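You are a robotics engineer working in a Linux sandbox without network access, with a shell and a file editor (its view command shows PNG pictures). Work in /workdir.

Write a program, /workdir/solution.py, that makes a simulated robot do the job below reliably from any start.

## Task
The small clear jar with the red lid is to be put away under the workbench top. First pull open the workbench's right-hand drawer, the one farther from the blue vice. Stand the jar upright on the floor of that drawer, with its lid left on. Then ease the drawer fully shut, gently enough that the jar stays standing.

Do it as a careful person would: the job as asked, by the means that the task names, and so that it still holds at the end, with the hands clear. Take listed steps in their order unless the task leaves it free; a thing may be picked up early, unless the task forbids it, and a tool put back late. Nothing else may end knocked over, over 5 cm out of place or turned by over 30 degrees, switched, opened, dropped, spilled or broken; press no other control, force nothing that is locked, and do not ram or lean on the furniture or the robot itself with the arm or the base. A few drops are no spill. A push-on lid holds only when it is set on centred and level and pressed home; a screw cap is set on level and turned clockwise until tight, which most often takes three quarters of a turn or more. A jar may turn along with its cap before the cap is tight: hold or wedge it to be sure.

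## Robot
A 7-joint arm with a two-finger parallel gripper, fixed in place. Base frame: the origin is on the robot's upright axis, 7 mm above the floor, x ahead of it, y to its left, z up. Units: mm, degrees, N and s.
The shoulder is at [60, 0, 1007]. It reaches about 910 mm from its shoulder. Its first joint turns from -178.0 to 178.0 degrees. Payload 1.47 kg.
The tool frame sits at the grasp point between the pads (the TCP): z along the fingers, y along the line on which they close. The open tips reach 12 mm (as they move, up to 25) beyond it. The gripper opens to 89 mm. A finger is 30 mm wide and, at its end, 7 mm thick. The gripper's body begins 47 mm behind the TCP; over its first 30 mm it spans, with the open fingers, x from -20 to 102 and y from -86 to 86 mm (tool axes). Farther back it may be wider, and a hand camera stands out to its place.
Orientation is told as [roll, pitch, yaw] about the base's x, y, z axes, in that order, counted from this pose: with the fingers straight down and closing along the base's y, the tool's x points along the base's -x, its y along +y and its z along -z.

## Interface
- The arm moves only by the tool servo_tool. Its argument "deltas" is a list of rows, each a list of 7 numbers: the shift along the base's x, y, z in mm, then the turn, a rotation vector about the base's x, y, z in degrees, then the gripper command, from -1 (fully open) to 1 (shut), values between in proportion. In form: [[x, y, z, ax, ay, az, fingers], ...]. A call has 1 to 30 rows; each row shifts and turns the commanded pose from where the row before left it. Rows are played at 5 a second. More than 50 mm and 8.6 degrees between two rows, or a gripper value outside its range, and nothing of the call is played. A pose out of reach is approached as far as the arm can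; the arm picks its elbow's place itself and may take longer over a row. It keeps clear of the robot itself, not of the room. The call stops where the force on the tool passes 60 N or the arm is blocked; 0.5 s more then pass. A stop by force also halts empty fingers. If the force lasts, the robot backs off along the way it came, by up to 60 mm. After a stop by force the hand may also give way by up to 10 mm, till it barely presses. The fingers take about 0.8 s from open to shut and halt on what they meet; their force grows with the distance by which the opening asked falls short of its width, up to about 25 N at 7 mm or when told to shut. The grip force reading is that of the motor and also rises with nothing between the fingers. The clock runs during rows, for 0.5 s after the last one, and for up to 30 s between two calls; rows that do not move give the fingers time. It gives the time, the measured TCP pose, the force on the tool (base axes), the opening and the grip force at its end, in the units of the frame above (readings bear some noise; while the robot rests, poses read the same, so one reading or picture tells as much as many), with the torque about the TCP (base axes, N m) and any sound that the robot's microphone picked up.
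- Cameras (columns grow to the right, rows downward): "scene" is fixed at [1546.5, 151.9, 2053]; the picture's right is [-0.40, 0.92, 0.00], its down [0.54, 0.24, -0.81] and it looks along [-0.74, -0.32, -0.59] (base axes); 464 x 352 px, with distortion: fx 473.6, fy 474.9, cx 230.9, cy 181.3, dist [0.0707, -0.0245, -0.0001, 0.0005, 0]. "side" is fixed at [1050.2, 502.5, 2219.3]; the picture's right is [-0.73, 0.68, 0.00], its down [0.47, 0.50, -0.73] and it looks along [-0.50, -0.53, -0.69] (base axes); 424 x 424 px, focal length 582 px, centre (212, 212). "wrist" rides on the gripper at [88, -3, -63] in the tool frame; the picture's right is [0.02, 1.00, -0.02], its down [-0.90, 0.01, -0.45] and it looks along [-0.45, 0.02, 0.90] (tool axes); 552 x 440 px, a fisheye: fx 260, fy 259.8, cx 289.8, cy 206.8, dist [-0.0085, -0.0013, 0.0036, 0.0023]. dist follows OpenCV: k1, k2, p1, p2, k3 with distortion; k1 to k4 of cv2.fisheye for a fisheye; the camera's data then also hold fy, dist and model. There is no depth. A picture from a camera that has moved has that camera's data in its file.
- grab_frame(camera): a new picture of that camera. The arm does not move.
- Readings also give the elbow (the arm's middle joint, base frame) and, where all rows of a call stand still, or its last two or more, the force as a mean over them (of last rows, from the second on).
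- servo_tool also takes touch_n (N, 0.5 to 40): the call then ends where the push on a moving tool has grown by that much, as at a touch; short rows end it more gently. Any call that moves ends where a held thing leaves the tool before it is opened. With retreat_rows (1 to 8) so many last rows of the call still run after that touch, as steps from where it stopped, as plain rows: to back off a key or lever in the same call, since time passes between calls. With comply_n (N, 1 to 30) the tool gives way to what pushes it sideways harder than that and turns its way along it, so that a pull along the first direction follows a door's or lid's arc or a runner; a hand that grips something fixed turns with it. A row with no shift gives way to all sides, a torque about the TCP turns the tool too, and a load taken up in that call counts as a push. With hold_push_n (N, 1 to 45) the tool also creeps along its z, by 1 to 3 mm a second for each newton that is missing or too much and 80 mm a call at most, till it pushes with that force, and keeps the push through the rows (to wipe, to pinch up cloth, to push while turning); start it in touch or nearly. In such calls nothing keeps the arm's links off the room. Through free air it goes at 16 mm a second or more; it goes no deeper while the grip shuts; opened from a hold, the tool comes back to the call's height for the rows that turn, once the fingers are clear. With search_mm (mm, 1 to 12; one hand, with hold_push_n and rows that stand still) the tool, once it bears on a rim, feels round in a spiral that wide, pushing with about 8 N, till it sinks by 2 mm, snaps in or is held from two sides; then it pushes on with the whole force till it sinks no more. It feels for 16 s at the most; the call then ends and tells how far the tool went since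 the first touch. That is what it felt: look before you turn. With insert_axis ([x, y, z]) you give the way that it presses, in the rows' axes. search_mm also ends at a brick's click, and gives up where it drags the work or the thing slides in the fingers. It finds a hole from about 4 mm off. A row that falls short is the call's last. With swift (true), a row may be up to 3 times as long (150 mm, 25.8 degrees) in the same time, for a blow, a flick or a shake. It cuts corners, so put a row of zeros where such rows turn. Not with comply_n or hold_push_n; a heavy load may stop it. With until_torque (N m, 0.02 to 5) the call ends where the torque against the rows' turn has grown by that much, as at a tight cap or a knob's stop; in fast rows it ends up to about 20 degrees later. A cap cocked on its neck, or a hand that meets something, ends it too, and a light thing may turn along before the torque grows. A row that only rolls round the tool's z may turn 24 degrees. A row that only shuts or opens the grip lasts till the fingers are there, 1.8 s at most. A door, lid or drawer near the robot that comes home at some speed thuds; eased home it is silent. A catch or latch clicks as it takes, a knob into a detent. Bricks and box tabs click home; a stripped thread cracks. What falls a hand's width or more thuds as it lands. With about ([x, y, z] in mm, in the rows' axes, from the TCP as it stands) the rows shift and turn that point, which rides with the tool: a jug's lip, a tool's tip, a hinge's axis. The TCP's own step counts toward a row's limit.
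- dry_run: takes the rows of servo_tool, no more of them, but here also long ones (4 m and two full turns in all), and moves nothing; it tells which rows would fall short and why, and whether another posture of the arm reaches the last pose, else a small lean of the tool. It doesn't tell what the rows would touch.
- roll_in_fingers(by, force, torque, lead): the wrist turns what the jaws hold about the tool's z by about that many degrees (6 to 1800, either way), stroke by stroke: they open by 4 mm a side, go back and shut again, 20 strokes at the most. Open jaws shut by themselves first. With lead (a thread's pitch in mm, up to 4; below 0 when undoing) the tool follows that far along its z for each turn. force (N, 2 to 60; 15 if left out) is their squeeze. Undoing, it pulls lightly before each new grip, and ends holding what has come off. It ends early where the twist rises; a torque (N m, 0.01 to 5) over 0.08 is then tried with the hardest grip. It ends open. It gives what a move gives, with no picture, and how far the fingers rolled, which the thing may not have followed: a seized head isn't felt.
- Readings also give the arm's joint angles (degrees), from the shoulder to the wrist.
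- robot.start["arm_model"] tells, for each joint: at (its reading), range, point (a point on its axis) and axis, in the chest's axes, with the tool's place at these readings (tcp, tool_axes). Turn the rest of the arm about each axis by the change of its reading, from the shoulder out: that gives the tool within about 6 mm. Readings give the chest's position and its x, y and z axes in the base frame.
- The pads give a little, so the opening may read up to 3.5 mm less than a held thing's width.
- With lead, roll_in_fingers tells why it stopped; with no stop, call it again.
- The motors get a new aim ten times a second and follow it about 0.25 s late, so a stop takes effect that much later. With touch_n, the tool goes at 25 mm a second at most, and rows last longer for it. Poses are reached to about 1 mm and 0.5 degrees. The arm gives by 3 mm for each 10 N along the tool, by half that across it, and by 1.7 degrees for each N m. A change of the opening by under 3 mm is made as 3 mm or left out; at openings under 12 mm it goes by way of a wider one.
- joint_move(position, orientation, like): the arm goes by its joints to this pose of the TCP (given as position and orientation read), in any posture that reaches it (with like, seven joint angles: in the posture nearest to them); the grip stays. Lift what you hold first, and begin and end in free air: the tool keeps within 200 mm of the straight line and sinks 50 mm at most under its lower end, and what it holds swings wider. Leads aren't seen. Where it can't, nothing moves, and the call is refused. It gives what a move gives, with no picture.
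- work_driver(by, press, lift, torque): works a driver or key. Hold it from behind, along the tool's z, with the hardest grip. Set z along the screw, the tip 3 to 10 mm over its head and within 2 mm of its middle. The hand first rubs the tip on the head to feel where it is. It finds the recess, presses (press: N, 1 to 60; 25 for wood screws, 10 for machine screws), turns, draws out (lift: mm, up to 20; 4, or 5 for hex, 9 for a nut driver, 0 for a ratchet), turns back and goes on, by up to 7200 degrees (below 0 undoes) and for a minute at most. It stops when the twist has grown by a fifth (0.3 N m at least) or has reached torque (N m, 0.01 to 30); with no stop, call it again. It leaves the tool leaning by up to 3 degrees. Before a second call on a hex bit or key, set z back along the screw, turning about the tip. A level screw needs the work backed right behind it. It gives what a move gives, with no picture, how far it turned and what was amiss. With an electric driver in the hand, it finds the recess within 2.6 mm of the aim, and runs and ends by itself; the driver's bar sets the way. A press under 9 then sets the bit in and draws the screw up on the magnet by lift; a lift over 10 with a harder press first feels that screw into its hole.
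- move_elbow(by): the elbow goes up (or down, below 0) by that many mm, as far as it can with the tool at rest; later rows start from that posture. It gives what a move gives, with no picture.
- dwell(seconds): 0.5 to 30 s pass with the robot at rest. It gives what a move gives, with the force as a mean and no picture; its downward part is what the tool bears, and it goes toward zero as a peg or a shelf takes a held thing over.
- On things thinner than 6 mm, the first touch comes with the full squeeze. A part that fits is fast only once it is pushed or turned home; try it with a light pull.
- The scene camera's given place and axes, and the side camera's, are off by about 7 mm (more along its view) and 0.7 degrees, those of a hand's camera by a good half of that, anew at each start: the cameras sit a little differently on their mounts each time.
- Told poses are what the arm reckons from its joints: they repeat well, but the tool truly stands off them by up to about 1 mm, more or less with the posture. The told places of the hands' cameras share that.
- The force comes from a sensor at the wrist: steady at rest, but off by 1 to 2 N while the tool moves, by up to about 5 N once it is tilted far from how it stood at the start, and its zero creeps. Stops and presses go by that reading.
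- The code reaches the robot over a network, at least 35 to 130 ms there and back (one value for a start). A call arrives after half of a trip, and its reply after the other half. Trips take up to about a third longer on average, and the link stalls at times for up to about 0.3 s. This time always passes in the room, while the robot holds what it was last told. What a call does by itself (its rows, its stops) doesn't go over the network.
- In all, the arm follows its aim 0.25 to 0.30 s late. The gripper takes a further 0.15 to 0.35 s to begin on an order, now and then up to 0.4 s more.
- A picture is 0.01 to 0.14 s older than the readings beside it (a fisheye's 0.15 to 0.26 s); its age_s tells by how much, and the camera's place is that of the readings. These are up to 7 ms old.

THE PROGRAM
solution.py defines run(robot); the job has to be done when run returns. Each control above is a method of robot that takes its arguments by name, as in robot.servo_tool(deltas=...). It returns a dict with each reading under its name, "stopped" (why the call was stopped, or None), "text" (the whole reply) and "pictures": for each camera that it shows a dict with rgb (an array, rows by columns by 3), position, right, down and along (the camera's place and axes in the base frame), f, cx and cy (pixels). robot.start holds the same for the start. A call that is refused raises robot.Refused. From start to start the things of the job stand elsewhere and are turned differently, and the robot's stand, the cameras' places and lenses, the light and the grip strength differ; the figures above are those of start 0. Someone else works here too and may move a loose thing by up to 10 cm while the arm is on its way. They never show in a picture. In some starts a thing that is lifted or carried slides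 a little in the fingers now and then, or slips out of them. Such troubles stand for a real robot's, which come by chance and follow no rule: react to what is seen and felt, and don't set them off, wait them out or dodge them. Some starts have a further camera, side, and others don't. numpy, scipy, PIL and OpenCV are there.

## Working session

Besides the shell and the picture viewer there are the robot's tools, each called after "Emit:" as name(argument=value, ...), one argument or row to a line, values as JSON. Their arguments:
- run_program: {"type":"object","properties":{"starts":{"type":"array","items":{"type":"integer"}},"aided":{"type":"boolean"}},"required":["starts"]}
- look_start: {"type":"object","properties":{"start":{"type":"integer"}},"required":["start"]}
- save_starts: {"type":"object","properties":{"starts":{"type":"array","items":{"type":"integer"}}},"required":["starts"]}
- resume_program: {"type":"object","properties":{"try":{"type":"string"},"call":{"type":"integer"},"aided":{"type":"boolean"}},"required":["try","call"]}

Start 0 reads:
t: 0.0
position: [364.2, -285.5, 1136.7]
orientation: [0.0, -0.1, 0.0]
force: [0.0, 0.0, 0.0]
moment: [0.0, 0.0, 0.0]
opening: 88.9
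finger_force: 0.1
joint angles: [-30.2, -10.6, -11.4, 100.2, -2.0, 90.2, 138.6]
elbow: [52.1, -6.9, 1304.0]
chest position: [-0.1, 0.0, 1007.0]
chest axes: [[1.0, 0.0004, 0.0], [-0.0004, 1.0, 0.0], [0.0, 0.0, 1.0]]
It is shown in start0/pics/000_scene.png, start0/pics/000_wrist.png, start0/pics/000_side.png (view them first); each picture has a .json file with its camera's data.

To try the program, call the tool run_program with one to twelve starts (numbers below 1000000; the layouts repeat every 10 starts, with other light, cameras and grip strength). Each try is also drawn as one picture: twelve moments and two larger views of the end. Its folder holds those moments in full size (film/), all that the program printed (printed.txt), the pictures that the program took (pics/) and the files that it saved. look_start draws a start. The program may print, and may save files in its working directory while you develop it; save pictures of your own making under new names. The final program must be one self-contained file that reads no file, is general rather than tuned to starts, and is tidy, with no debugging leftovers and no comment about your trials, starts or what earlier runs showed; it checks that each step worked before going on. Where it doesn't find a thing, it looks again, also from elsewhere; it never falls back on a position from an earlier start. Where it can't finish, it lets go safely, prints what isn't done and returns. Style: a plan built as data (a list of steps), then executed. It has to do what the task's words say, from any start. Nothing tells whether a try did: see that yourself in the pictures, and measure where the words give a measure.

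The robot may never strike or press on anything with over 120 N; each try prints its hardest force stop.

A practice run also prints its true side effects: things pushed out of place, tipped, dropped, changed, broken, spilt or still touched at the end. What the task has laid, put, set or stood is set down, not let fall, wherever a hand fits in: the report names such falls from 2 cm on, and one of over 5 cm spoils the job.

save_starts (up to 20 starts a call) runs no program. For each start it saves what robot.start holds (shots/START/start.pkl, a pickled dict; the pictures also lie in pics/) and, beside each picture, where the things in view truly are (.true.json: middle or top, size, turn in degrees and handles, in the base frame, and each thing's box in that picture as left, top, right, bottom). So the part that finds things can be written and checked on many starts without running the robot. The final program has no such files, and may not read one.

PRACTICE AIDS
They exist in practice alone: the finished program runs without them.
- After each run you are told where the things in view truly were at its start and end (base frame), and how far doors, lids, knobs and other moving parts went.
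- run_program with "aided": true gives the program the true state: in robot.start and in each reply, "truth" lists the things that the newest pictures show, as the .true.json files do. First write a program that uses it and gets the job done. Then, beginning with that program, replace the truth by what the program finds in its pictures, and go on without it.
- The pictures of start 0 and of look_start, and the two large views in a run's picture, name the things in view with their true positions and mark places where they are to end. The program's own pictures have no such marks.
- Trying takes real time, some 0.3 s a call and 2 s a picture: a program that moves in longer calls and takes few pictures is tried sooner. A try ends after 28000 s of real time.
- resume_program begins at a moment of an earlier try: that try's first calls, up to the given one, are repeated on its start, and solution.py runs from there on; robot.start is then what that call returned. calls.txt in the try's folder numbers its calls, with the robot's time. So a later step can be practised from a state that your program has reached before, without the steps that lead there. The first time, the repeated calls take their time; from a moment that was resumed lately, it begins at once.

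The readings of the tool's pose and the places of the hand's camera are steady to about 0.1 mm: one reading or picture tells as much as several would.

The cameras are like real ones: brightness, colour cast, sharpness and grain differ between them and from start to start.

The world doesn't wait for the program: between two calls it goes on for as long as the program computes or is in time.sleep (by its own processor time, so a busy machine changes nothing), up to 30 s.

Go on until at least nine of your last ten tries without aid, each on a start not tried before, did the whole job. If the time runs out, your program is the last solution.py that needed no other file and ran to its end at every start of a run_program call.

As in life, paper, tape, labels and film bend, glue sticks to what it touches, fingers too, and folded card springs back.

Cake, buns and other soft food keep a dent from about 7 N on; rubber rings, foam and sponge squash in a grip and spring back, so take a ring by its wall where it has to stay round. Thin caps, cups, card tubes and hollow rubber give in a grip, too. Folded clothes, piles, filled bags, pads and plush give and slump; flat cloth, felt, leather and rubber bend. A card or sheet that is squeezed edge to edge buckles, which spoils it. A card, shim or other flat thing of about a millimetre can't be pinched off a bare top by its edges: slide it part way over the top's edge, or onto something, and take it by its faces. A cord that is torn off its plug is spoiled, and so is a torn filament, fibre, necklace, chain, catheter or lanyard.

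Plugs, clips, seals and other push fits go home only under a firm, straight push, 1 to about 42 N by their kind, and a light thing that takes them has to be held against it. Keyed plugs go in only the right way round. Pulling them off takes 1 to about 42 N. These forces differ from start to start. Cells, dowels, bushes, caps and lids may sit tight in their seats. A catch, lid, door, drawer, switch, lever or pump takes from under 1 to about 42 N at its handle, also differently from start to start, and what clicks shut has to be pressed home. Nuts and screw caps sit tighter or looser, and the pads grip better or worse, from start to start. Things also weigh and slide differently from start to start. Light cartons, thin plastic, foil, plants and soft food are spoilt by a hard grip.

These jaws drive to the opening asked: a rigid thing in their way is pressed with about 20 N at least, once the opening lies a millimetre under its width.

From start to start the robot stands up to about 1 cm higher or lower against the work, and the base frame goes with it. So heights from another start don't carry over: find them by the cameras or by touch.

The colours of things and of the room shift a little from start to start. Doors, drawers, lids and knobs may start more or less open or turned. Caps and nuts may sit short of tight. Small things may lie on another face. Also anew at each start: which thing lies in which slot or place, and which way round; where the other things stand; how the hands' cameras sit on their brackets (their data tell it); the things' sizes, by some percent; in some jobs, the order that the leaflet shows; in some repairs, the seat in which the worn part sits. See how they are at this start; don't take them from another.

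```bash
cd /workdir; ls -laR . | head -50; cat start0/pics/*.json
```

```text
.:
total 16
drwxr-xr-x  4 agent agent 4096 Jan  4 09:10 .
drwxr-xr-x 22 root  root  4096 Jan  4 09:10 ..
drwxr-xr-x  2 agent agent 4096 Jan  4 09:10 pics
drwxr-xr-x  3 agent agent 4096 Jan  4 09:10 start0

./pics:
total 8
drwxr-xr-x 2 agent agent 4096 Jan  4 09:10 .
drwxr-xr-x 4 agent agent 4096 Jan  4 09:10 ..

./start0:
total 12
drwxr-xr-x 3 agent agent 4096 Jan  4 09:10 .
drwxr-xr-x 4 agent agent 4096 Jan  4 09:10 ..
drwxr-xr-x 2 agent agent 4096 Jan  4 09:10 pics

./start0/pics:
total 808
drwxr-xr-x 2 agent agent   4096 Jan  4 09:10 .
drwxr-xr-x 3 agent agent   4096 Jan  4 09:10 ..
-rw-r--r-- 1 agent agent    275 Jan  1  1970 000_scene.json
-rw-r--r-- 1 agent agent 219100 Jan  1  1970 000_scene.png
-rw-r--r-- 1 agent agent    192 Jan  1  1970 000_side.json
-rw-r--r-- 1 agent agent 248642 Jan  1  1970 000_side.png
-rw-r--r-- 1 agent agent    273 Jan  1  1970 000_wrist.json
-rw-r--r-- 1 agent agent 331821 Jan  1  1970 000_wrist.png
{"position": [1546.5, 151.9, 2053.0], "right": [-0.3982, 0.9173, 0.0], "down": [0.5438, 0.236, -0.8054], "along": [-0.7388, -0.3207, -0.5928], "f": 473.6, "cx": 230.9, "cy": 181.3, "fy": 474.9, "dist": [0.0707, -0.0245, -0.0001, 0.0005, 0], "model": "radial", "age_s": 0.068}{"position": [1050.2, 502.5, 2219.3], "right": [-0.7293, 0.6842, 0.0], "down": [0.47, 0.501, -0.7267], "along": [-0.4972, -0.53, -0.6869], "f": 582.5, "cx": 212.0, "cy": 212.0, "age_s": 0.077}{"position": [274.1, -287.9, 1198.5], "right": [-0.0202, 0.9997, 0.0155], "down": [0.8938, 0.0111, 0.4484], "along": [0.448, 0.0229, -0.8937], "f": 260.0, "cx": 289.8, "cy": 206.8, "fy": 259.8, "dist": [-0.0085, -0.0013, 0.0036, 0.0023], "model": "fisheye", "age_s": 0.239}
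```

View /workdir/start0/pics/000_scene.png

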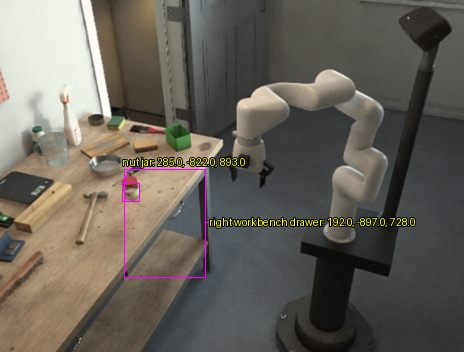

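View /workdir/start0/pics/000_wrist.png

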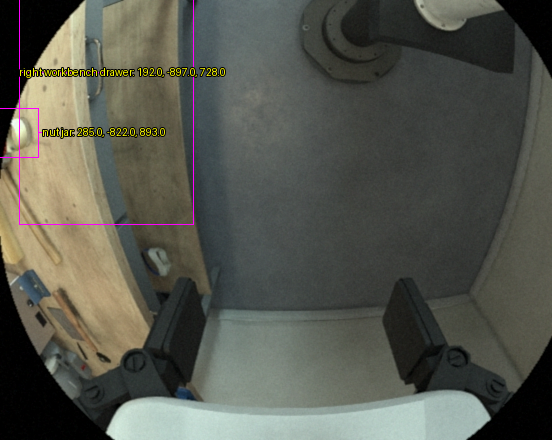

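View /workdir/start0/pics/000_side.png

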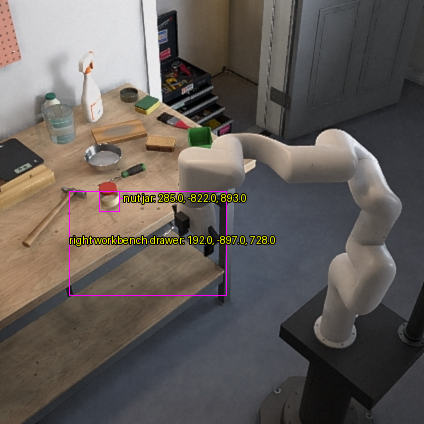

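Emit:
save_starts(
  starts=[0,1,2,3,4,5,6,7,8,9,10,11,12,13,14,15,16,17,18,19],
)

```text
shots/0: start.pkl, pics/000_scene.true.json, pics/000_wrist.true.json, pics/000_side.true.json
shots/1: start.pkl, pics/000_scene.true.json, pics/000_wrist.true.json, pics/000_side.true.json
shots/2: start.pkl, pics/000_scene.true.json, pics/000_wrist.true.json, pics/000_side.true.json
shots/3: start.pkl, pics/000_scene.true.json, pics/000_wrist.true.json, pics/000_side.true.json
shots/4: start.pkl, pics/000_scene.true.json, pics/000_wrist.true.json
shots/5: start.pkl, pics/000_scene.true.json, pics/000_wrist.true.json
shots/6: start.pkl, pics/000_scene.true.json, pics/000_wrist.true.json, pics/000_side.true.json
shots/7: start.pkl, pics/000_scene.true.json, pics/000_wrist.true.json, pics/000_side.true.json
shots/8: start.pkl, pics/000_scene.true.json, pics/000_wrist.true.json
shots/9: start.pkl, pics/000_scene.true.json, pics/000_wrist.true.json, pics/000_side.true.json
shots/10: start.pkl, pics/000_scene.true.json, pics/000_wrist.true.json, pics/000_side.true.json
shots/11: start.pkl, pics/000_scene.true.json, pics/000_wrist.true.json, pics/000_side.true.json
shots/12: start.pkl, pics/000_scene.true.json, pics/000_wrist.true.json, pics/000_side.true.json
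shots/13: start.pkl, pics/000_scene.true.json, pics/000_wrist.true.json, pics/000_side.true.json
shots/14: start.pkl, pics/000_scene.true.json, pics/000_wrist.true.json, pics/000_side.true.json
shots/15: start.pkl, pics/000_scene.true.json, pics/000_wrist.true.json, pics/000_side.true.json
shots/16: start.pkl, pics/000_scene.true.json, pics/000_wrist.true.json, pics/000_side.true.json
shots/17: start.pkl, pics/000_scene.true.json, pics/000_wrist.true.json, pics/000_side.true.json
shots/18: start.pkl, pics/000_scene.true.json, pics/000_wrist.true.json
shots/19: start.pkl, pics/000_scene.true.json, pics/000_wrist.true.json, pics/000_side.true.json
```

```bash
cd /workdir; ls -R shots | head -40; for f in shots/0/pics/*.true.json; do echo $f; cat $f; echo; done; nproc; python3 -c "import cv2,scipy,numpy;print(cv2.__version__,scipy.__version__,numpy.__version__)"
```

```text
shots:
0
1
10
11
12
13
14
15
16
17
18
19
2
3
4
5
6
7
8
9

shots/0:
pics
start.pkl

shots/0/pics:
000_scene.json
000_scene.png
000_scene.true.json
000_side.json
000_side.png
000_side.true.json
000_wrist.json
000_wrist.png
000_wrist.true.json

shots/1:
pics
start.pkl
shots/0/pics/000_scene.true.json
{"time_s": 0.0, "things": [{"name": "right workbench drawer", "centre": [192.0, -897.0, 728.0], "handles": [[189.0, -665.0, 752.0]], "moves": "slides", "axis": [-0.02, 1.0, 0.0], "now": 0.0, "shut_open": [0.0, 544.0], "box": [124, 169, 205, 277]}, {"name": "nut jar", "centre": [285.0, -822.0, 893.0], "size": [62.0, 62.0, 80.0], "yaw": 76.0, "tilt": 0, "foot_top_z": [853.0, 933.0], "box": [122, 183, 139, 201]}]}
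shots/0/pics/000_side.true.json
{"time_s": 0.0, "things": [{"name": "right workbench drawer", "centre": [192.0, -897.0, 728.0], "handles": [[189.0, -665.0, 752.0]], "moves": "slides", "axis": [-0.02, 1.0, 0.0], "now": 0.0, "shut_open": [0.0, 544.0], "box": [69, 191, 226, 295]}, {"name": "nut jar", "centre": [285.0, -822.0, 893.0], "size": [62.0, 62.0, 80.0], "yaw": 76.0, "tilt": 0, "foot_top_z": [853.0, 933.0], "box": [99, 191, 119, 211]}]}
shots/0/pics/000_wrist.true.json
{"time_s": 0.0, "things": [{"name": "right workbench drawer", "centre": [192.0, -897.0, 728.0], "handles": [[189.0, -665.0, 752.0]], "moves": "slides", "axis": [-0.02, 1.0, 0.0], "now": 0.0, "shut_open": [0.0, 544.0], "box": [19, -78, 193, 224]}, {"name": "nut jar", "centre": [285.0, -822.0, 893.0], "size": [62.0, 62.0, 80.0], "yaw": 76.0, "tilt": 0, "foot_top_z": [853.0, 933.0], "box": [-3, 108, 38, 157]}]}
2
4.12.0 1.16.1 2.3.5
```

```bash
cd /workdir; cat > summ.py <<'E'
import json,pickle,glob,sys
import numpy as np
for s in sorted(int(x.split('/')[1]) for x in glob.glob('shots/*')):
    st=pickle.load(open(f'shots/{s}/start.pkl','rb'))
    th={}
    for f in glob.glob(f'shots/{s}/pics/*.true.json'):
        for t in json.load(open(f))['things']: th[t['name']]=t
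    print(s,st['position'],st['orientation'],list(st['pictures']),st['pictures']['scene']['position'],st['pictures']['scene']['rgb'].shape,st['pictures']['wrist']['rgb'].shape, st['pictures']['wrist'].get('model'),st['pictures']['wrist']['f'])
    for n,t in th.items():
        print('    ',{k:v for k,v in t.items() if k not in('box','moves')})
st=pickle.load(open(f'shots/0/start.pkl','rb'))
for k,v in st.items():
    if k!='pictures': print(k,repr(v))
print({k:v for k,v in st['pictures']['wrist'].items() if k!='rgb'})
E
python3 summ.py
cat > mont.py <<'E'
import cv2,numpy as np,sys
def mont(ims,cols,w,h):
    out=np.zeros((h*((len(ims)+cols-1)//cols),w*cols,3),np.uint8)
    for i,im in enumerate(ims):
        s=min(w/im.shape[1],h/im.shape[0]); im=cv2.resize(im,None,fx=s,fy=s,interpolation=cv2.INTER_AREA if s<1 else cv2.INTER_CUBIC)[:h,:w]
        out[(i//cols)*h:(i//cols)*h+im.shape[0],(i%cols)*w:(i%cols)*w+im.shape[1]]=im
    return out
if __name__=='__main__':
    out,cols,w,h=sys.argv[1],*map(int,sys.argv[2:5])
    ims=[]
    for f in sys.argv[5:]:
        im=cv2.imread(f); cv2.putText(im,f[-34:],(3,14),0,0.45,(0,255,255),1); ims.append(im)
    cv2.imwrite(out,mont(ims,cols,w,h))
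E
python3 mont.py m1.png 4 480 380 shots/{0,1,2,3,4,5,6,7,8,9,10,11}/pics/000_scene.png
python3 mont.py m2.png 4 480 380 shots/{0,1,2,3,4,5,6,7,8,9,10,11}/pics/000_wrist.png
```

```text
0 [364.2, -285.5, 1136.7] [0.0, -0.1, 0.0] ['scene', 'wrist', 'side'] [1546.5  151.9 2053. ] (352, 464, 3) (440, 552, 3) fisheye 260.0
     {'name': 'right workbench drawer', 'centre': [192.0, -897.0, 728.0], 'handles': [[189.0, -665.0, 752.0]], 'axis': [-0.02, 1.0, 0.0], 'now': 0.0, 'shut_open': [0.0, 544.0]}
     {'name': 'nut jar', 'centre': [285.0, -822.0, 893.0], 'size': [62.0, 62.0, 80.0], 'yaw': 76.0, 'tilt': 0, 'foot_top_z': [853.0, 933.0]}
1 [-2.9, -370.9, 1126.3] [0.0, 0.1, 0.0] ['scene', 'wrist', 'side'] [-689.8 -545.6 1910. ] (352, 464, 3) (440, 552, 3) fisheye 287.2
     {'name': 'right workbench drawer', 'centre': [655.0, -646.0, 731.0], 'handles': [[512.0, -463.0, 754.0]], 'axis': [-0.62, 0.79, 0.0], 'now': 0.0, 'shut_open': [0.0, 544.0]}
     {'name': 'nut jar', 'centre': [495.0, -648.0, 899.0], 'size': [67.0, 67.0, 85.0], 'yaw': -134.0, 'tilt': 0, 'foot_top_z': [856.0, 941.0]}
2 [373.6, 29.9, 1134.7] [0.0, -0.1, 0.0] ['scene', 'wrist', 'side'] [  766.7 -1047.3  2232. ] (352, 464, 3) (440, 552, 3) fisheye 254.1
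     {'name': 'right workbench drawer', 'centre': [752.0, 548.0, 742.0], 'handles': [[570.0, 402.0, 765.0]], 'axis': [-0.78, -0.62, 0.0], 'now': 0.0, 'shut_open': [0.0, 544.0]}
     {'name': 'nut jar', 'centre': [590.0, 458.0, 907.0], 'size': [63.0, 63.0, 81.0], 'yaw': -76.0, 'tilt': 0, 'foot_top_z': [867.0, 947.0]}
3 [211.5, -384.9, 1143.0] [0.0, 0.0, 0.0] ['scene', 'wrist', 'side'] [ 773.9 -301.  1884.2] (352, 464, 3) (440, 552, 3) fisheye 260.9
     {'name': 'right workbench drawer', 'centre': [148.0, -892.0, 731.0], 'handles': [[147.0, -659.0, 754.0]], 'axis': [0.0, 1.0, 0.0], 'now': 0.0, 'shut_open': [0.0, 544.0]}
     {'name': 'nut jar', 'centre': [144.0, -803.0, 894.0], 'size': [59.0, 59.0, 76.0], 'yaw': 154.0, 'tilt': 0, 'foot_top_z': [856.0, 932.0]}
4 [90.4, -509.2, 1081.4] [-0.1, 0.1, -0.1] ['scene', 'wrist'] [ 397.1 -503.1 1417.5] (352, 464, 3) (440, 552, 3) fisheye 276.0
     {'name': 'right workbench drawer', 'centre': [95.0, -837.0, 741.0], 'handles': [[106.0, -605.0, 764.0]], 'axis': [0.05, 1.0, 0.0], 'now': 75.7, 'shut_open': [0.0, 544.0]}
     {'name': 'nut jar', 'centre': [172.0, -752.0, 904.0], 'size': [60.0, 60.0, 76.0], 'yaw': 180.0, 'tilt': 0, 'foot_top_z': [866.0, 942.0]}
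     {'name': 'jar lid', 'centre': [172.0, -752.0, 939.0], 'size': [59.0, 58.0, 12.0], 'yaw': 180.0, 'tilt': 0, 'foot_top_z': [933.0, 945.0]}
     {'name': 'cross screwdriver', 'centre': [79.0, -907.0, 882.0], 'size': [210.0, 35.0, 32.0], 'yaw': -25.0, 'tilt': 0, 'foot_top_z': [866.0, 898.0], 'handles': [[26.0, -883.0, 881.0]]}
5 [248.4, -300.2, 1140.2] [0.0, -0.2, 0.0] ['scene', 'wrist'] [ 396.2  493.3 1416.2] (352, 464, 3) (440, 552, 3) fisheye 281.8
     {'name': 'right workbench drawer', 'centre': [212.0, -804.0, 734.0], 'handles': [[195.0, -572.0, 757.0]], 'axis': [-0.07, 1.0, 0.0], 'now': 85.5, 'shut_open': [0.0, 544.0]}
     {'name': 'nut jar', 'centre': [268.0, -752.0, 899.0], 'size': [62.0, 62.0, 80.0], 'yaw': -94.0, 'tilt': 0, 'foot_top_z': [859.0, 939.0]}
6 [397.6, -236.9, 1055.7] [0.0, 0.0, -0.1] ['scene', 'wrist', 'side'] [-709.6 -784.7 1811.4] (352, 464, 3) (440, 552, 3) fisheye 282.7
     {'name': 'right workbench drawer', 'centre': [656.0, -560.0, 735.0], 'handles': [[506.0, -382.0, 758.0]], 'axis': [-0.64, 0.76, 0.0], 'now': 0.0, 'shut_open': [0.0, 544.0]}
     {'name': 'nut jar', 'centre': [453.0, -560.0, 903.0], 'size': [67.0, 67.0, 86.0], 'yaw': 17.0, 'tilt': 0, 'foot_top_z': [860.0, 946.0]}
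     {'name': 'jar lid', 'centre': [453.0, -560.0, 943.0], 'size': [67.0, 65.0, 14.0], 'yaw': 17.0, 'tilt': 0, 'foot_top_z': [936.0, 950.0]}
7 [368.6, -20.8, 1111.3] [0.0, 0.0, -0.1] ['scene', 'wrist', 'side'] [ 671.2  490.  1837.3] (352, 464, 3) (440, 552, 3) fisheye 260.3
     {'name': 'right workbench drawer', 'centre': [748.0, -389.0, 742.0], 'handles': [[566.0, -243.0, 765.0]], 'axis': [-0.78, 0.63, 0.0], 'now': 62.8, 'shut_open': [0.0, 544.0]}
     {'name': 'nut jar', 'centre': [596.0, -561.0, 905.0], 'size': [61.0, 61.0, 78.0], 'yaw': 111.0, 'tilt': 0, 'foot_top_z': [866.0, 944.0]}
8 [226.5, 299.5, 1115.2] [0.0, 0.0, 0.0] ['scene', 'wrist'] [ 213.4 1369.2 1926.4] (352, 464, 3) (440, 552, 3) fisheye 271.0
     {'name': 'right workbench drawer', 'centre': [757.0, 276.0, 736.0], 'handles': [[526.0, 303.0, 759.0]], 'axis': [-0.99, 0.11, 0.0], 'now': 88.1, 'shut_open': [0.0, 544.0]}
     {'name': 'nut jar', 'centre': [805.0, 177.0, 905.0], 'size': [69.0, 69.0, 88.0], 'yaw': -95.0, 'tilt': 0, 'foot_top_z': [861.0, 949.0]}
9 [9.3, -475.2, 1078.5] [0.0, 0.0, 0.0] ['scene', 'wrist', 'side'] [ 881.5  153.  2001.7] (352, 464, 3) (440, 552, 3) fisheye 289.2
     {'name': 'right workbench drawer', 'centre': [137.0, -927.0, 733.0], 'handles': [[147.0, -694.0, 757.0]], 'axis': [0.04, 1.0, 0.0], 'now': 0.0, 'shut_open': [0.0, 544.0]}
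     {'name': 'nut jar', 'centre': [54.0, -840.0, 900.0], 'size': [65.0, 65.0, 84.0], 'yaw': -133.0, 'tilt': 0, 'foot_top_z': [858.0, 942.0]}
     {'name': 'jar lid', 'centre': [54.0, -840.0, 939.0], 'size': [65.0, 63.0, 13.0], 'yaw': -133.0, 'tilt': 0, 'foot_top_z': [932.0, 945.0]}
     {'name': 'spent battery tub', 'centre': [-185.0, -829.0, 893.0], 'size': [124.0, 86.0, 70.0], 'yaw': 142.0, 'tilt': 0, 'foot_top_z': [858.0, 928.0]}
10 [309.1, -394.1, 1142.9] [0.0, 0.0, 0.1] ['scene', 'wrist', 'side'] [1078.8  117.2 1916.1] (352, 464, 3) (440, 552, 3) fisheye 259.5
     {'name': 'right workbench drawer', 'centre': [192.0, -897.0, 728.0], 'handles': [[189.0, -665.0, 752.0]], 'axis': [-0.02, 1.0, 0.0], 'now': 0.0, 'shut_open': [0.0, 544.0]}
     {'name': 'nut jar', 'centre': [285.0, -822.0, 893.0], 'size': [62.0, 62.0, 80.0], 'yaw': 76.0, 'tilt': 0, 'foot_top_z': [853.0, 933.0]}
11 [388.2, -176.6, 1130.9] [0.0, 0.0, 0.0] ['scene', 'wrist', 'side'] [-428.6 -731.3 1630. ] (352, 464, 3) (440, 552, 3) fisheye 275.9
     {'name': 'right workbench drawer', 'centre': [655.0, -646.0, 731.0], 'handles': [[512.0, -463.0, 754.0]], 'axis': [-0.62, 0.79, 0.0], 'now': 0.0, 'shut_open': [0.0, 544.0]}
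     {'name': 'nut jar', 'centre': [495.0, -648.0, 899.0], 'size': [67.0, 67.0, 85.0], 'yaw': -134.0, 'tilt': 0, 'foot_top_z': [856.0, 941.0]}
12 [412.0, -38.6, 1076.9] [-0.1, 0.0, 0.0] ['scene', 'wrist', 'side'] [ 664.9 -823.9 1885.9] (352, 464, 3) (440, 552, 3) fisheye 259.4
     {'name': 'right workbench drawer', 'centre': [752.0, 548.0, 742.0], 'handles': [[570.0, 402.0, 765.0]], 'axis': [-0.78, -0.62, 0.0], 'now': 0.0, 'shut_open': [0.0, 544.0]}
     {'name': 'nut jar', 'centre': [590.0, 458.0, 907.0], 'size': [63.0, 63.0, 81.0], 'yaw': -76.0, 'tilt': 0, 'foot_top_z': [867.0, 947.0]}
13 [326.5, -368.3, 1120.6] [-0.1, 0.0, -0.1] ['scene', 'wrist', 'side'] [ 726.4 -161.  1850.2] (352, 464, 3) (440, 552, 3) fisheye 265.5
     {'name': 'right workbench drawer', 'centre': [148.0, -892.0, 731.0], 'handles': [[147.0, -659.0, 754.0]], 'axis': [0.0, 1.0, 0.0], 'now': 0.0, 'shut_open': [0.0, 544.0]}
     {'name': 'nut jar', 'centre': [144.0, -803.0, 894.0], 'size': [59.0, 59.0, 76.0], 'yaw': 154.0, 'tilt': 0, 'foot_top_z': [856.0, 932.0]}
14 [-9.7, -394.4, 1058.0] [0.0, 0.0, 0.0] ['scene', 'wrist', 'side'] [ 996.9 -274.2 1588.7] (352, 464, 3) (440, 552, 3) fisheye 259.0
     {'name': 'right workbench drawer', 'centre': [95.0, -837.0, 741.0], 'handles': [[106.0, -605.0, 764.0]], 'axis': [0.05, 1.0, 0.0], 'now': 75.7, 'shut_open': [0.0, 544.0]}
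     {'name': 'nut jar', 'centre': [172.0, -752.0, 904.0], 'size': [60.0, 60.0, 76.0], 'yaw': 180.0, 'tilt': 0, 'foot_top_z': [866.0, 942.0]}
     {'name': 'jar lid', 'centre': [172.0, -752.0, 939.0], 'size': [59.0, 58.0, 12.0], 'yaw': 180.0, 'tilt': 0, 'foot_top_z': [933.0, 945.0]}
15 [172.6, -435.2, 1078.8] [0.0, 0.0, 0.0] ['scene', 'wrist', 'side'] [ 694.4  -62.4 1824.4] (352, 464, 3) (440, 552, 3) fisheye 278.7
     {'name': 'right workbench drawer', 'centre': [212.0, -804.0, 734.0], 'handles': [[195.0, -572.0, 757.0]], 'axis': [-0.07, 1.0, 0.0], 'now': 85.5, 'shut_open': [0.0, 544.0]}
     {'name': 'nut jar', 'centre': [268.0, -752.0, 899.0], 'size': [62.0, 62.0, 80.0], 'yaw': -94.0, 'tilt': 0, 'foot_top_z': [859.0, 939.0]}
     {'name': 'jar lid', 'centre': [268.0, -752.0, 935.0], 'size': [62.0, 60.0, 13.0], 'yaw': -94.0, 'tilt': 0, 'foot_top_z': [929.0, 942.0]}
16 [460.3, -9.3, 1081.0] [0.0, 0.0, 0.0] ['scene', 'wrist', 'side'] [-334.  -406.1 1794.9] (352, 464, 3) (440, 552, 3) fisheye 246.4
     {'name': 'right workbench drawer', 'centre': [656.0, -560.0, 735.0], 'handles': [[506.0, -382.0, 758.0]], 'axis': [-0.64, 0.76, 0.0], 'now': 0.0, 'shut_open': [0.0, 544.0]}
     {'name': 'nut jar', 'centre': [453.0, -560.0, 903.0], 'size': [67.0, 67.0, 86.0], 'yaw': 17.0, 'tilt': 0, 'foot_top_z': [860.0, 946.0]}
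17 [391.4, -18.5, 1084.7] [0.0, 0.0, 0.0] ['scene', 'wrist', 'side'] [ 923.3  374.6 1868.8] (352, 464, 3) (440, 552, 3) fisheye 274.4
     {'name': 'right workbench drawer', 'centre': [748.0, -388.0, 742.0], 'handles': [[566.0, -243.0, 765.0]], 'axis': [-0.78, 0.63, 0.0], 'now': 62.8, 'shut_open': [0.0, 544.0]}
     {'name': 'nut jar', 'centre': [596.0, -561.0, 905.0], 'size': [61.0, 61.0, 78.0], 'yaw': 111.0, 'tilt': 0, 'foot_top_z': [866.0, 944.0]}
18 [389.8, -39.2, 1099.9] [0.0, 0.0, -0.1] ['scene', 'wrist'] [ 124.  1329.5 1925.6] (352, 464, 3) (440, 552, 3) fisheye 285.9
     {'name': 'right workbench drawer', 'centre': [757.0, 276.0, 736.0], 'handles': [[526.0, 303.0, 759.0]], 'axis': [-0.99, 0.11, 0.0], 'now': 88.1, 'shut_open': [0.0, 544.0]}
     {'name': 'nut jar', 'centre': [805.0, 177.0, 905.0], 'size': [69.0, 69.0, 88.0], 'yaw': -95.0, 'tilt': 0, 'foot_top_z': [861.0, 949.0]}
     {'name': 'spent battery tub', 'centre': [690.0, -86.0, 893.0], 'size': [123.0, 88.0, 65.0], 'yaw': -70.0, 'tilt': 0, 'foot_top_z': [861.0, 926.0]}
19 [234.9, -315.9, 1110.2] [0.0, 0.0, 0.0] ['scene', 'wrist', 'side'] [1282.4   48.8 1678.5] (352, 464, 3) (440, 552, 3) fisheye 270.9
     {'name': 'right workbench drawer', 'centre': [137.0, -927.0, 733.0], 'handles': [[147.0, -694.0, 757.0]], 'axis': [0.04, 1.0, 0.0], 'now': 0.0, 'shut_open': [0.0, 544.0]}
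     {'name': 'nut jar', 'centre': [54.0, -840.0, 900.0], 'size': [65.0, 65.0, 84.0], 'yaw': -133.0, 'tilt': 0, 'foot_top_z': [858.0, 942.0]}
stopped None
text 't: 0.0\nposition: [364.2, -285.5, 1136.7]\norientation: [0.0, -0.1, 0.0]\nforce: [0.0, 0.0, 0.0]\nmoment: [0.0, 0.0, 0.0]\nopening: 88.9\nfinger_force: 0.1\njoint angles: [-30.2, -10.6, -11.4, 100.2, -2.0, 90.2, 138.6]\nelbow: [52.1, -6.9, 1304.0]\nchest position: [-0.1, 0.0, 1007.0]\nchest axes: [[1.0, 0.0004, 0.0], [-0.0004, 1.0, 0.0], [0.0, 0.0, 1.0]]'
t 0.0
position [364.2, -285.5, 1136.7]
orientation [0.0, -0.1, 0.0]
force [0.0, 0.0, 0.0]
moment [0.0, 0.0, 0.0]
opening 88.9
finger_force 0.1
joint angles [-30.2, -10.6, -11.4, 100.2, -2.0, 90.2, 138.6]
elbow [52.1, -6.9, 1304.0]
chest position [-0.1, 0.0, 1007.0]
chest axes [[1.0, 0.0004, 0.0], [-0.0004, 1.0, 0.0], [0.0, 0.0, 1.0]]
arm_model {'at': [-30.19, -10.64, -11.38, 100.19, -2.02, 90.2, 138.6], 'range': [[-175.0, 175.0], [-116.0, 118.0], [-175.0, 175.0], [-3.0, 181.0], [-175.0, 175.0], [-95.0, 178.0], [-175.0, 175.0]], 'point': [[60.0, 0.0, 0.0], [60.0, 0.0, 0.0], [13.2, 27.2, 288.0], [51.8, -7.2, 297.5], [306.6, -235.5, 376.3], [306.6, -235.5, 376.3], [363.7, -285.8, 279.4]], 'axis': [[0.0, 0.0, 1.0], [0.5029, 0.8643, 0.0], [-0.1596, 0.0928, 0.9828], [0.6606, 0.7498, 0.0364], [0.7502, -0.6612, 0.0042], [0.6612, 0.7502, 0.0012], [0.0013, 0.0004, -1.0]], 'slides': [False, False, False, False, False, False, False], 'tcp': [363.9, -285.7, 129.6], 'tool_axes': [[-1.0, -0.0003, -0.0013], [-0.0003, 1.0, 0.0004], [0.0013, 0.0004, -1.0]]}
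{'position': array([ 274.1, -287.9, 1198.5]), 'right': array([-0.0202,  0.9997,  0.0155]), 'down': array([0.8938, 0.0111, 0.4484]), 'along': array([ 0.448 ,  0.0229, -0.8937]), 'f': 260.0, 'cx': 289.8, 'cy': 206.8, 'fy': 259.8, 'dist': array([-0.0085, -0.0013,  0.0036,  0.0023]), 'model': 'fisheye', 'age_s': 0.239}
```

View /workdir/m1.png

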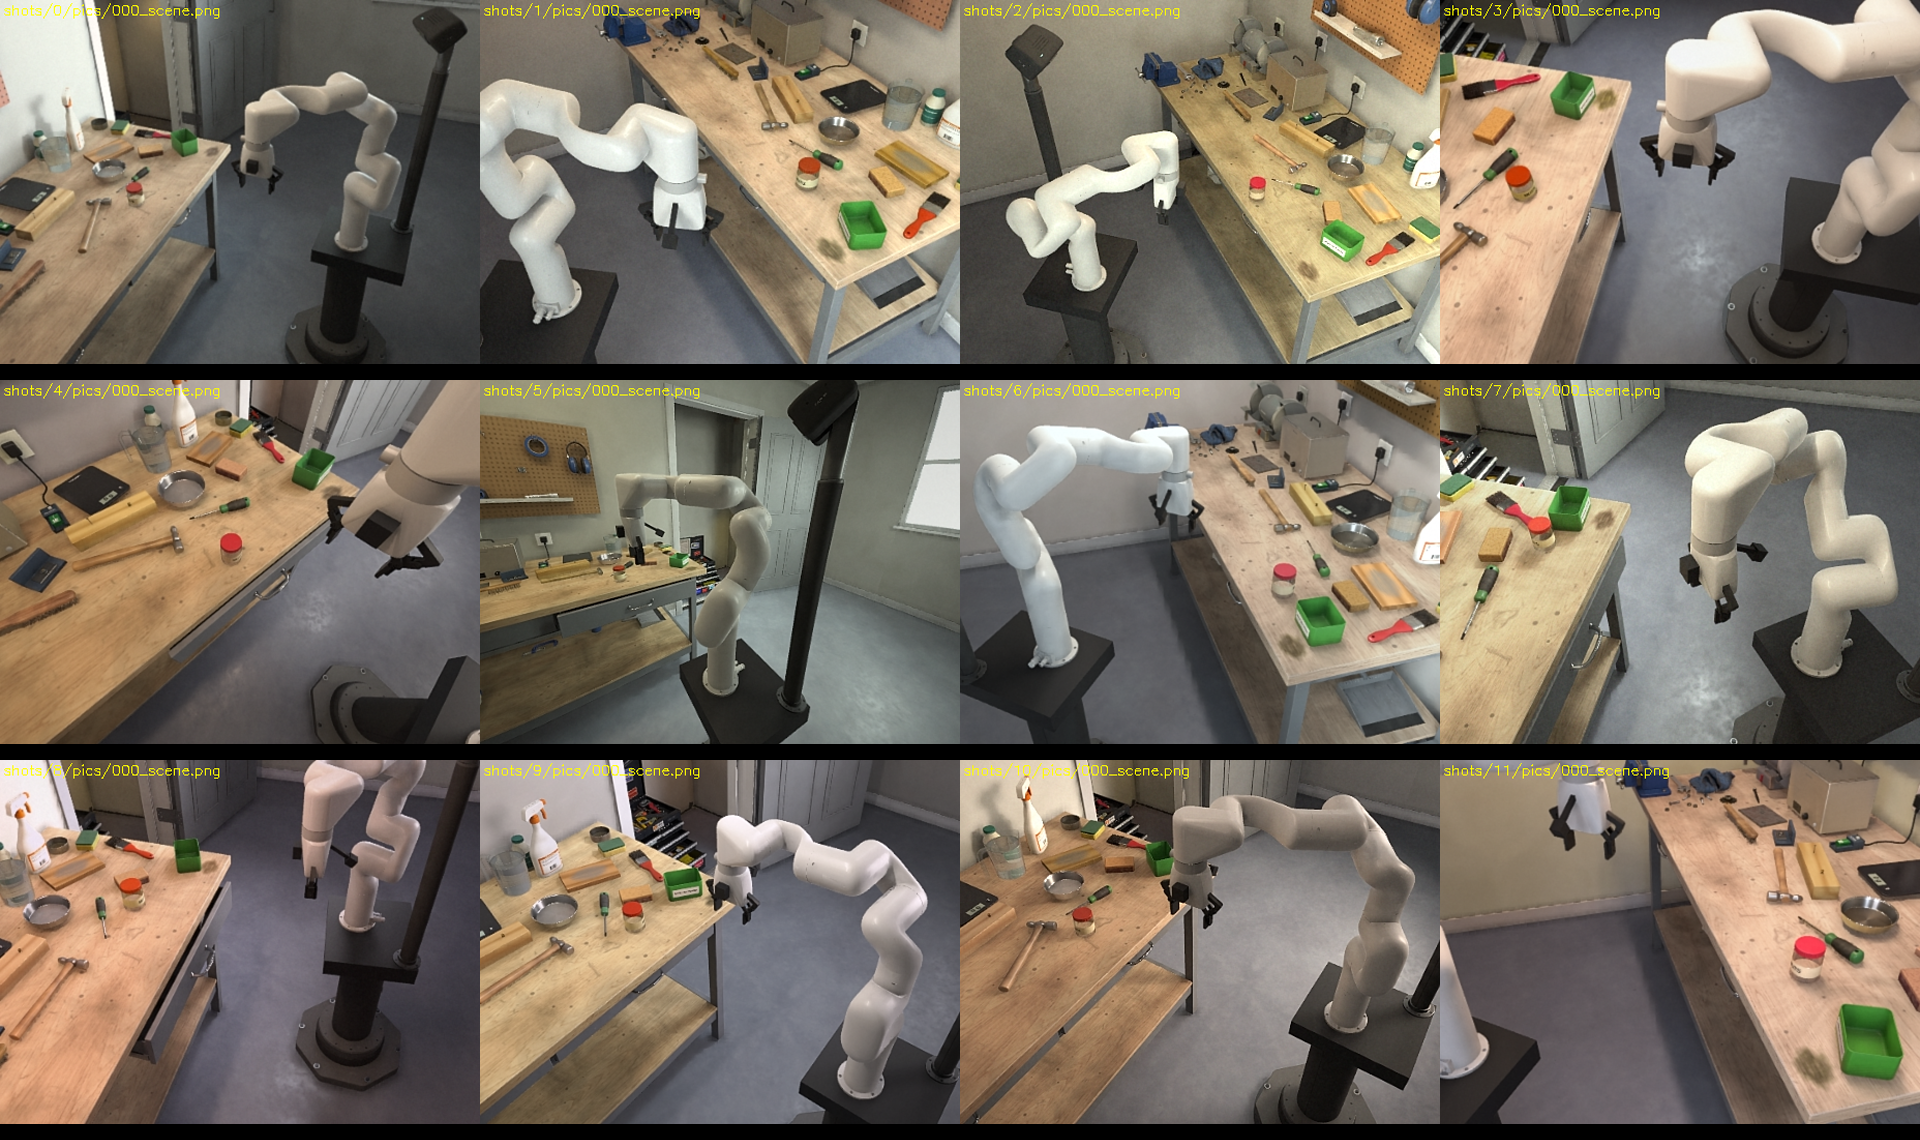

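View /workdir/m2.png

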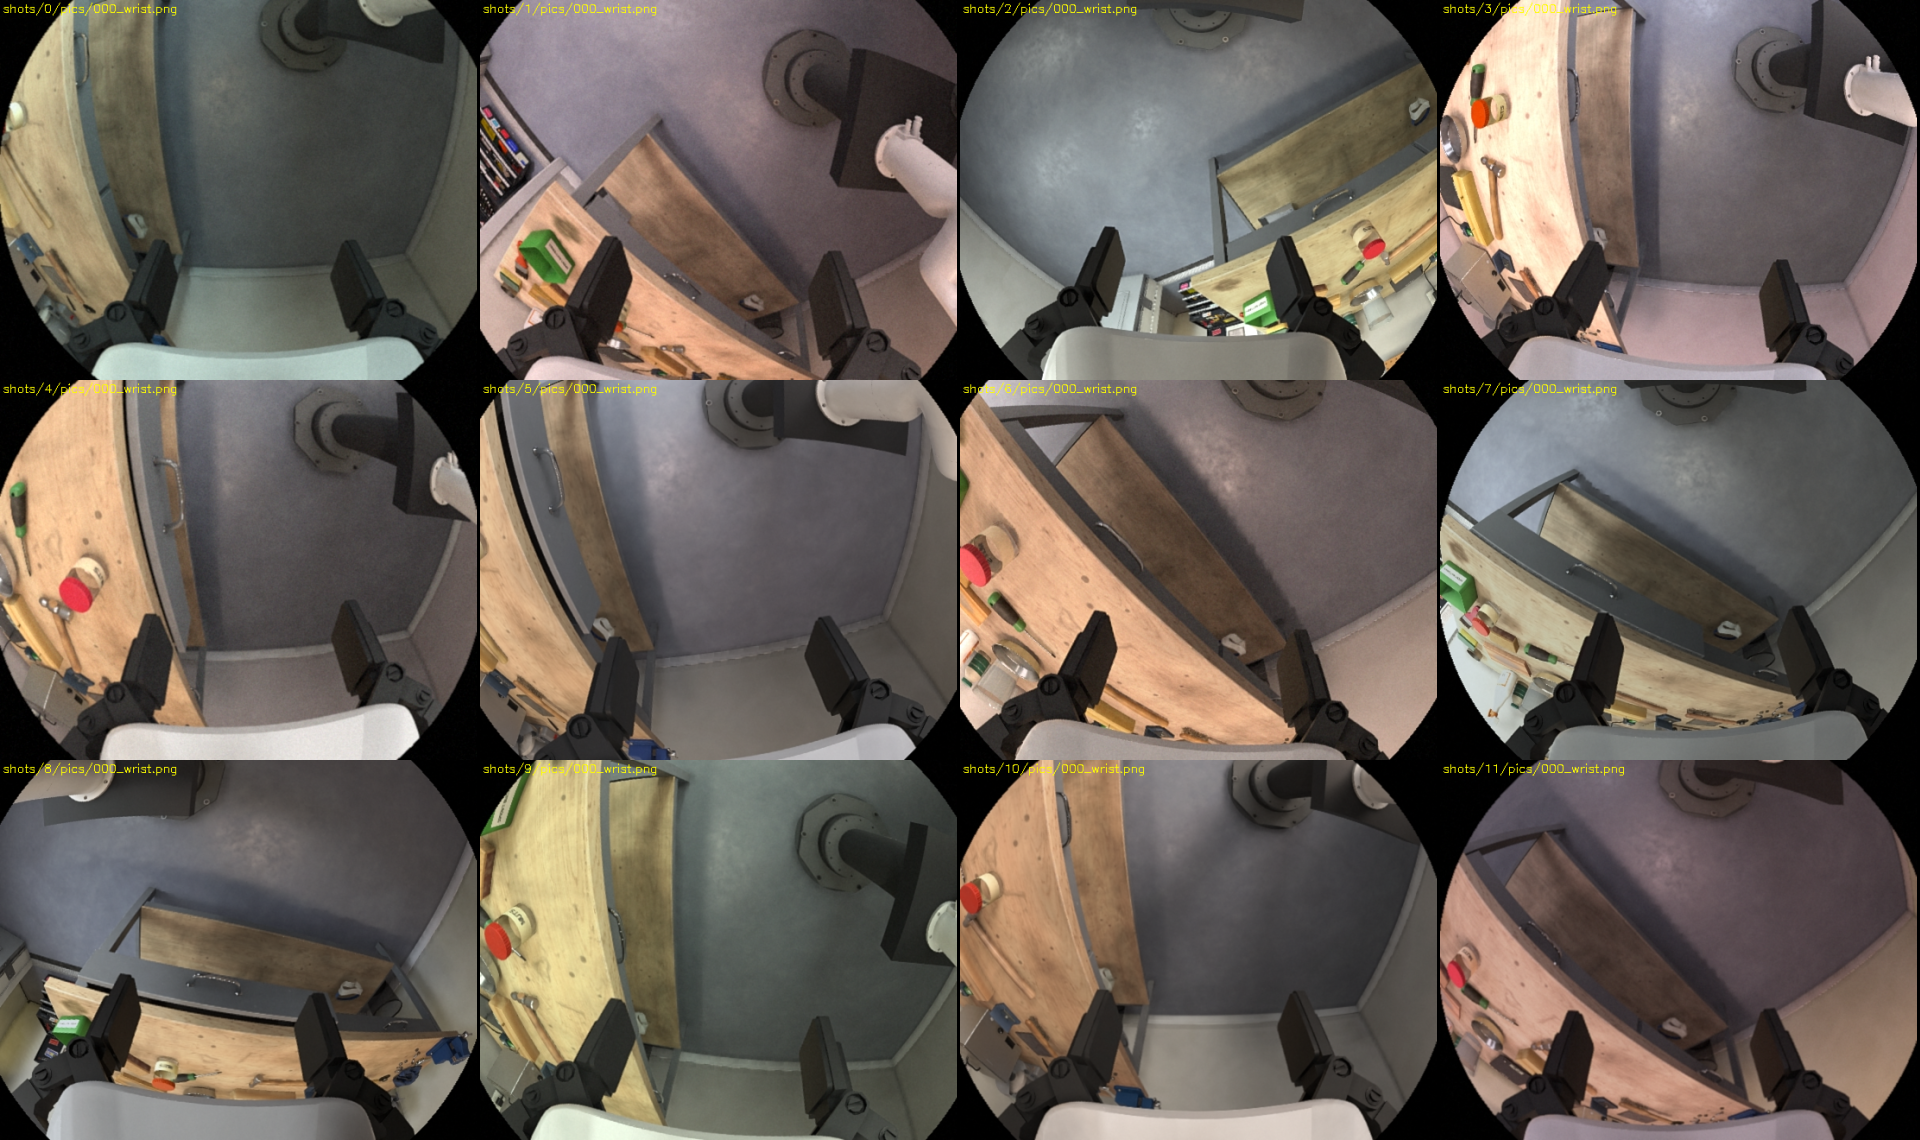

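```bash
cd /workdir; python3 - <<'E'
import pickle,json,glob,numpy as np
for s in range(20):
    st=pickle.load(open(f'shots/{s}/start.pkl','rb'))
    th={}
    for f in glob.glob(f'shots/{s}/pics/*.true.json'):
        for t in json.load(open(f))['things']: th[t['name']]=t
    d=th['right workbench drawer']; h=np.array(d['handles'][0]); n=h-np.array(d['centre']); n[2]=0; L=np.linalg.norm(n); n/=L
    u=np.cross([0,0,1],n); h0=h-n*d['now']; j=np.array(th['nut jar']['centre']); sh=np.array([60,0,1007])
    w=st['pictures']['wrist']
    print(s,st['joint angles'],'ax %.1f L %.0f'%(np.degrees(np.arctan2(n[1],n[0])),L),'shoulder n %.0f u %.0f'%((sh-h0)@n,(sh-h0)@u),'jar n %.0f u %.0f'%((j-h0)@n,(j-h0)@u), 'r %.0f'%np.linalg.norm((j-sh)[:2]),'tcp n %.0f u %.0f'%((st['position']-h0)@n,(st['position']-h0)@u), np.round(w['position']-st['position']),np.round(w['along'],2))
E
python3 - <<'E'
import cv2,numpy as np
a=cv2.imread('/workdir/shots/5/pics/000_scene.png')[140:300,40:260]
b=cv2.imread('/workdir/shots/4/pics/000_wrist.png')[40:200,100:320]
c=cv2.imread('/workdir/shots/8/pics/000_wrist.png')[190:350,140:360]
d=cv2.imread('/workdir/shots/2/pics/000_wrist.png')[170:330,310:530]
o=np.vstack([np.hstack([a,b]),np.hstack([c,d])])
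cv2.imwrite('/workdir/m1.png',cv2.resize(o,None,fx=3,fy=3,interpolation=cv2.INTER_CUBIC))
E
```

```text
0 [-30.2, -10.6, -11.4, 100.2, -2.0, 90.2, 138.6] ax 90.7 L 232 shoulder n 667 u 120 jar n -158 u -94 r 852 tcp n 377 u -180 [-90.  -2.  62.] [ 0.45  0.02 -0.89]
1 [-99.8, -18.6, 0.2, 109.6, 0.0, 89.0, 80.4] ax 128.0 L 232 shoulder n 643 u 71 jar n -135 u 127 r 780 tcp n 390 u 349 [-92.  -0.  61.] [ 0.54 -0.04 -0.84]
2 [78.9, -49.3, -40.1, 114.4, -30.4, 104.9, -138.5] ax -141.3 L 233 shoulder n 649 u -6 jar n -51 u -31 r 700 tcp n 386 u 167 [-98.  -1.  66.] [ 0.57  0.04 -0.82]
3 [-68.5, -10.8, -0.1, 99.5, 0.0, 91.3, 111.5] ax 90.2 L 233 shoulder n 659 u 84 jar n -144 u 4 r 807 tcp n 274 u -66 [-91.   1.  62.] [ 0.47 -0.07 -0.88]
4 [-86.0, 6.3, -0.5, 90.6, -0.1, 83.0, 93.6] ax 87.3 L 232 shoulder n 678 u 75 jar n -68 u -73 r 760 tcp n 171 u 20 [-95.   3.  64.] [ 0.58 -0.03 -0.82]
5 [-58.0, -22.2, 0.0, 110.3, 0.2, 91.7, 122.0] ax 94.2 L 233 shoulder n 666 u 93 jar n -99 u -60 r 780 tcp n 353 u -73 [-95.  -4.  61.] [ 0.51  0.06 -0.86]
6 [-40.3, -13.1, 4.7, 116.0, 1.1, 77.0, 144.0] ax 130.1 L 233 shoulder n 580 u 95 jar n -102 u 155 r 684 tcp n 181 u -11 [-94.  -2.  63.] [ 0.53 -0.03 -0.85]
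7 [73.1, -55.2, -41.2, 119.2, -34.0, 105.1, -143.4] ax 141.3 L 233 shoulder n 610 u 127 jar n -160 u 229 r 776 tcp n 356 u -50 [-91.  -2.  64.] [ 0.58 -0.02 -0.81]
8 [60.4, -25.4, 0.4, 117.0, 0.2, 88.4, -119.2] ax 173.3 L 233 shoulder n 516 u 355 jar n -204 u 93 r 766 tcp n 385 u 38 [-96.  -6.  66.] [ 0.58  0.06 -0.82]
9 [-95.5, -0.2, -0.6, 98.8, 0.0, 81.3, 83.9] ax 87.5 L 233 shoulder n 690 u 117 jar n -150 u 87 r 840 tcp n 213 u 147 [-93.   6.  61.] [ 0.55 -0.06 -0.83]
10 [-57.3, -0.4, -0.5, 88.4, 0.0, 92.0, 122.2] ax 90.7 L 232 shoulder n 667 u 120 jar n -158 u -94 r 852 tcp n 269 u -124 [-90.  -1.  65.] [ 0.59  0.01 -0.81]
11 [-38.0, -19.3, 7.6, 109.2, 2.5, 89.9, 149.2] ax 128.0 L 232 shoulder n 643 u 71 jar n -135 u 127 r 780 tcp n 302 u -79 [-94.  -1.  66.] [ 0.53  0.06 -0.85]
12 [-83.1, -48.8, 49.3, 119.6, 34.9, 95.7, 138.4] ax -141.3 L 233 shoulder n 649 u -6 jar n -51 u -31 r 700 tcp n 399 u 245 [-94.  -2.  64.] [ 0.56 -0.02 -0.83]
13 [-54.3, -3.8, 0.2, 95.9, 0.0, 87.8, 126.0] ax 90.2 L 233 shoulder n 659 u 84 jar n -144 u 4 r 807 tcp n 290 u -181 [-91.  -3.  64.] [ 0.48  0.06 -0.88]
14 [-98.8, -15.3, -1.0, 117.8, -0.3, 77.5, 80.2] ax 87.3 L 232 shoulder n 678 u 75 jar n -68 u -73 r 760 tcp n 281 u 126 [-86.  -4.  61.] [ 0.54  0.07 -0.84]
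15 [-72.9, -5.7, -2.5, 104.9, -0.2, 80.8, 104.8] ax 94.2 L 233 shoulder n 666 u 93 jar n -99 u -60 r 780 tcp n 224 u 12 [-94.  -2.  65.] [ 0.55 -0.04 -0.83]
16 [80.6, -40.3, -57.5, 111.7, -33.1, 92.4, -151.0] ax 130.1 L 233 shoulder n 580 u 95 jar n -102 u 155 r 684 tcp n 314 u -205 [-86.  -2.  62.] [ 0.48 -0.01 -0.88]
17 [81.0, -59.3, -46.5, 120.3, -40.1, 104.6, -139.3] ax 141.5 L 233 shoulder n 610 u 125 jar n -159 u 230 r 776 tcp n 339 u -67 [-93.   6.  63.] [ 0.53 -0.   -0.85]
18 [67.2, -49.5, -44.3, 118.8, -32.6, 99.5, -151.0] ax 173.3 L 233 shoulder n 516 u 355 jar n -204 u 93 r 766 tcp n 184 u 356 [-92.  -0.  61.] [ 0.5  -0.02 -0.87]
19 [-61.2, -22.0, 0.1, 115.1, 0.1, 86.9, 119.0] ax 87.5 L 233 shoulder n 690 u 117 jar n -150 u 87 r 840 tcp n 382 u -72 [-87.   2.  65.] [ 0.57 -0.01 -0.82]
```

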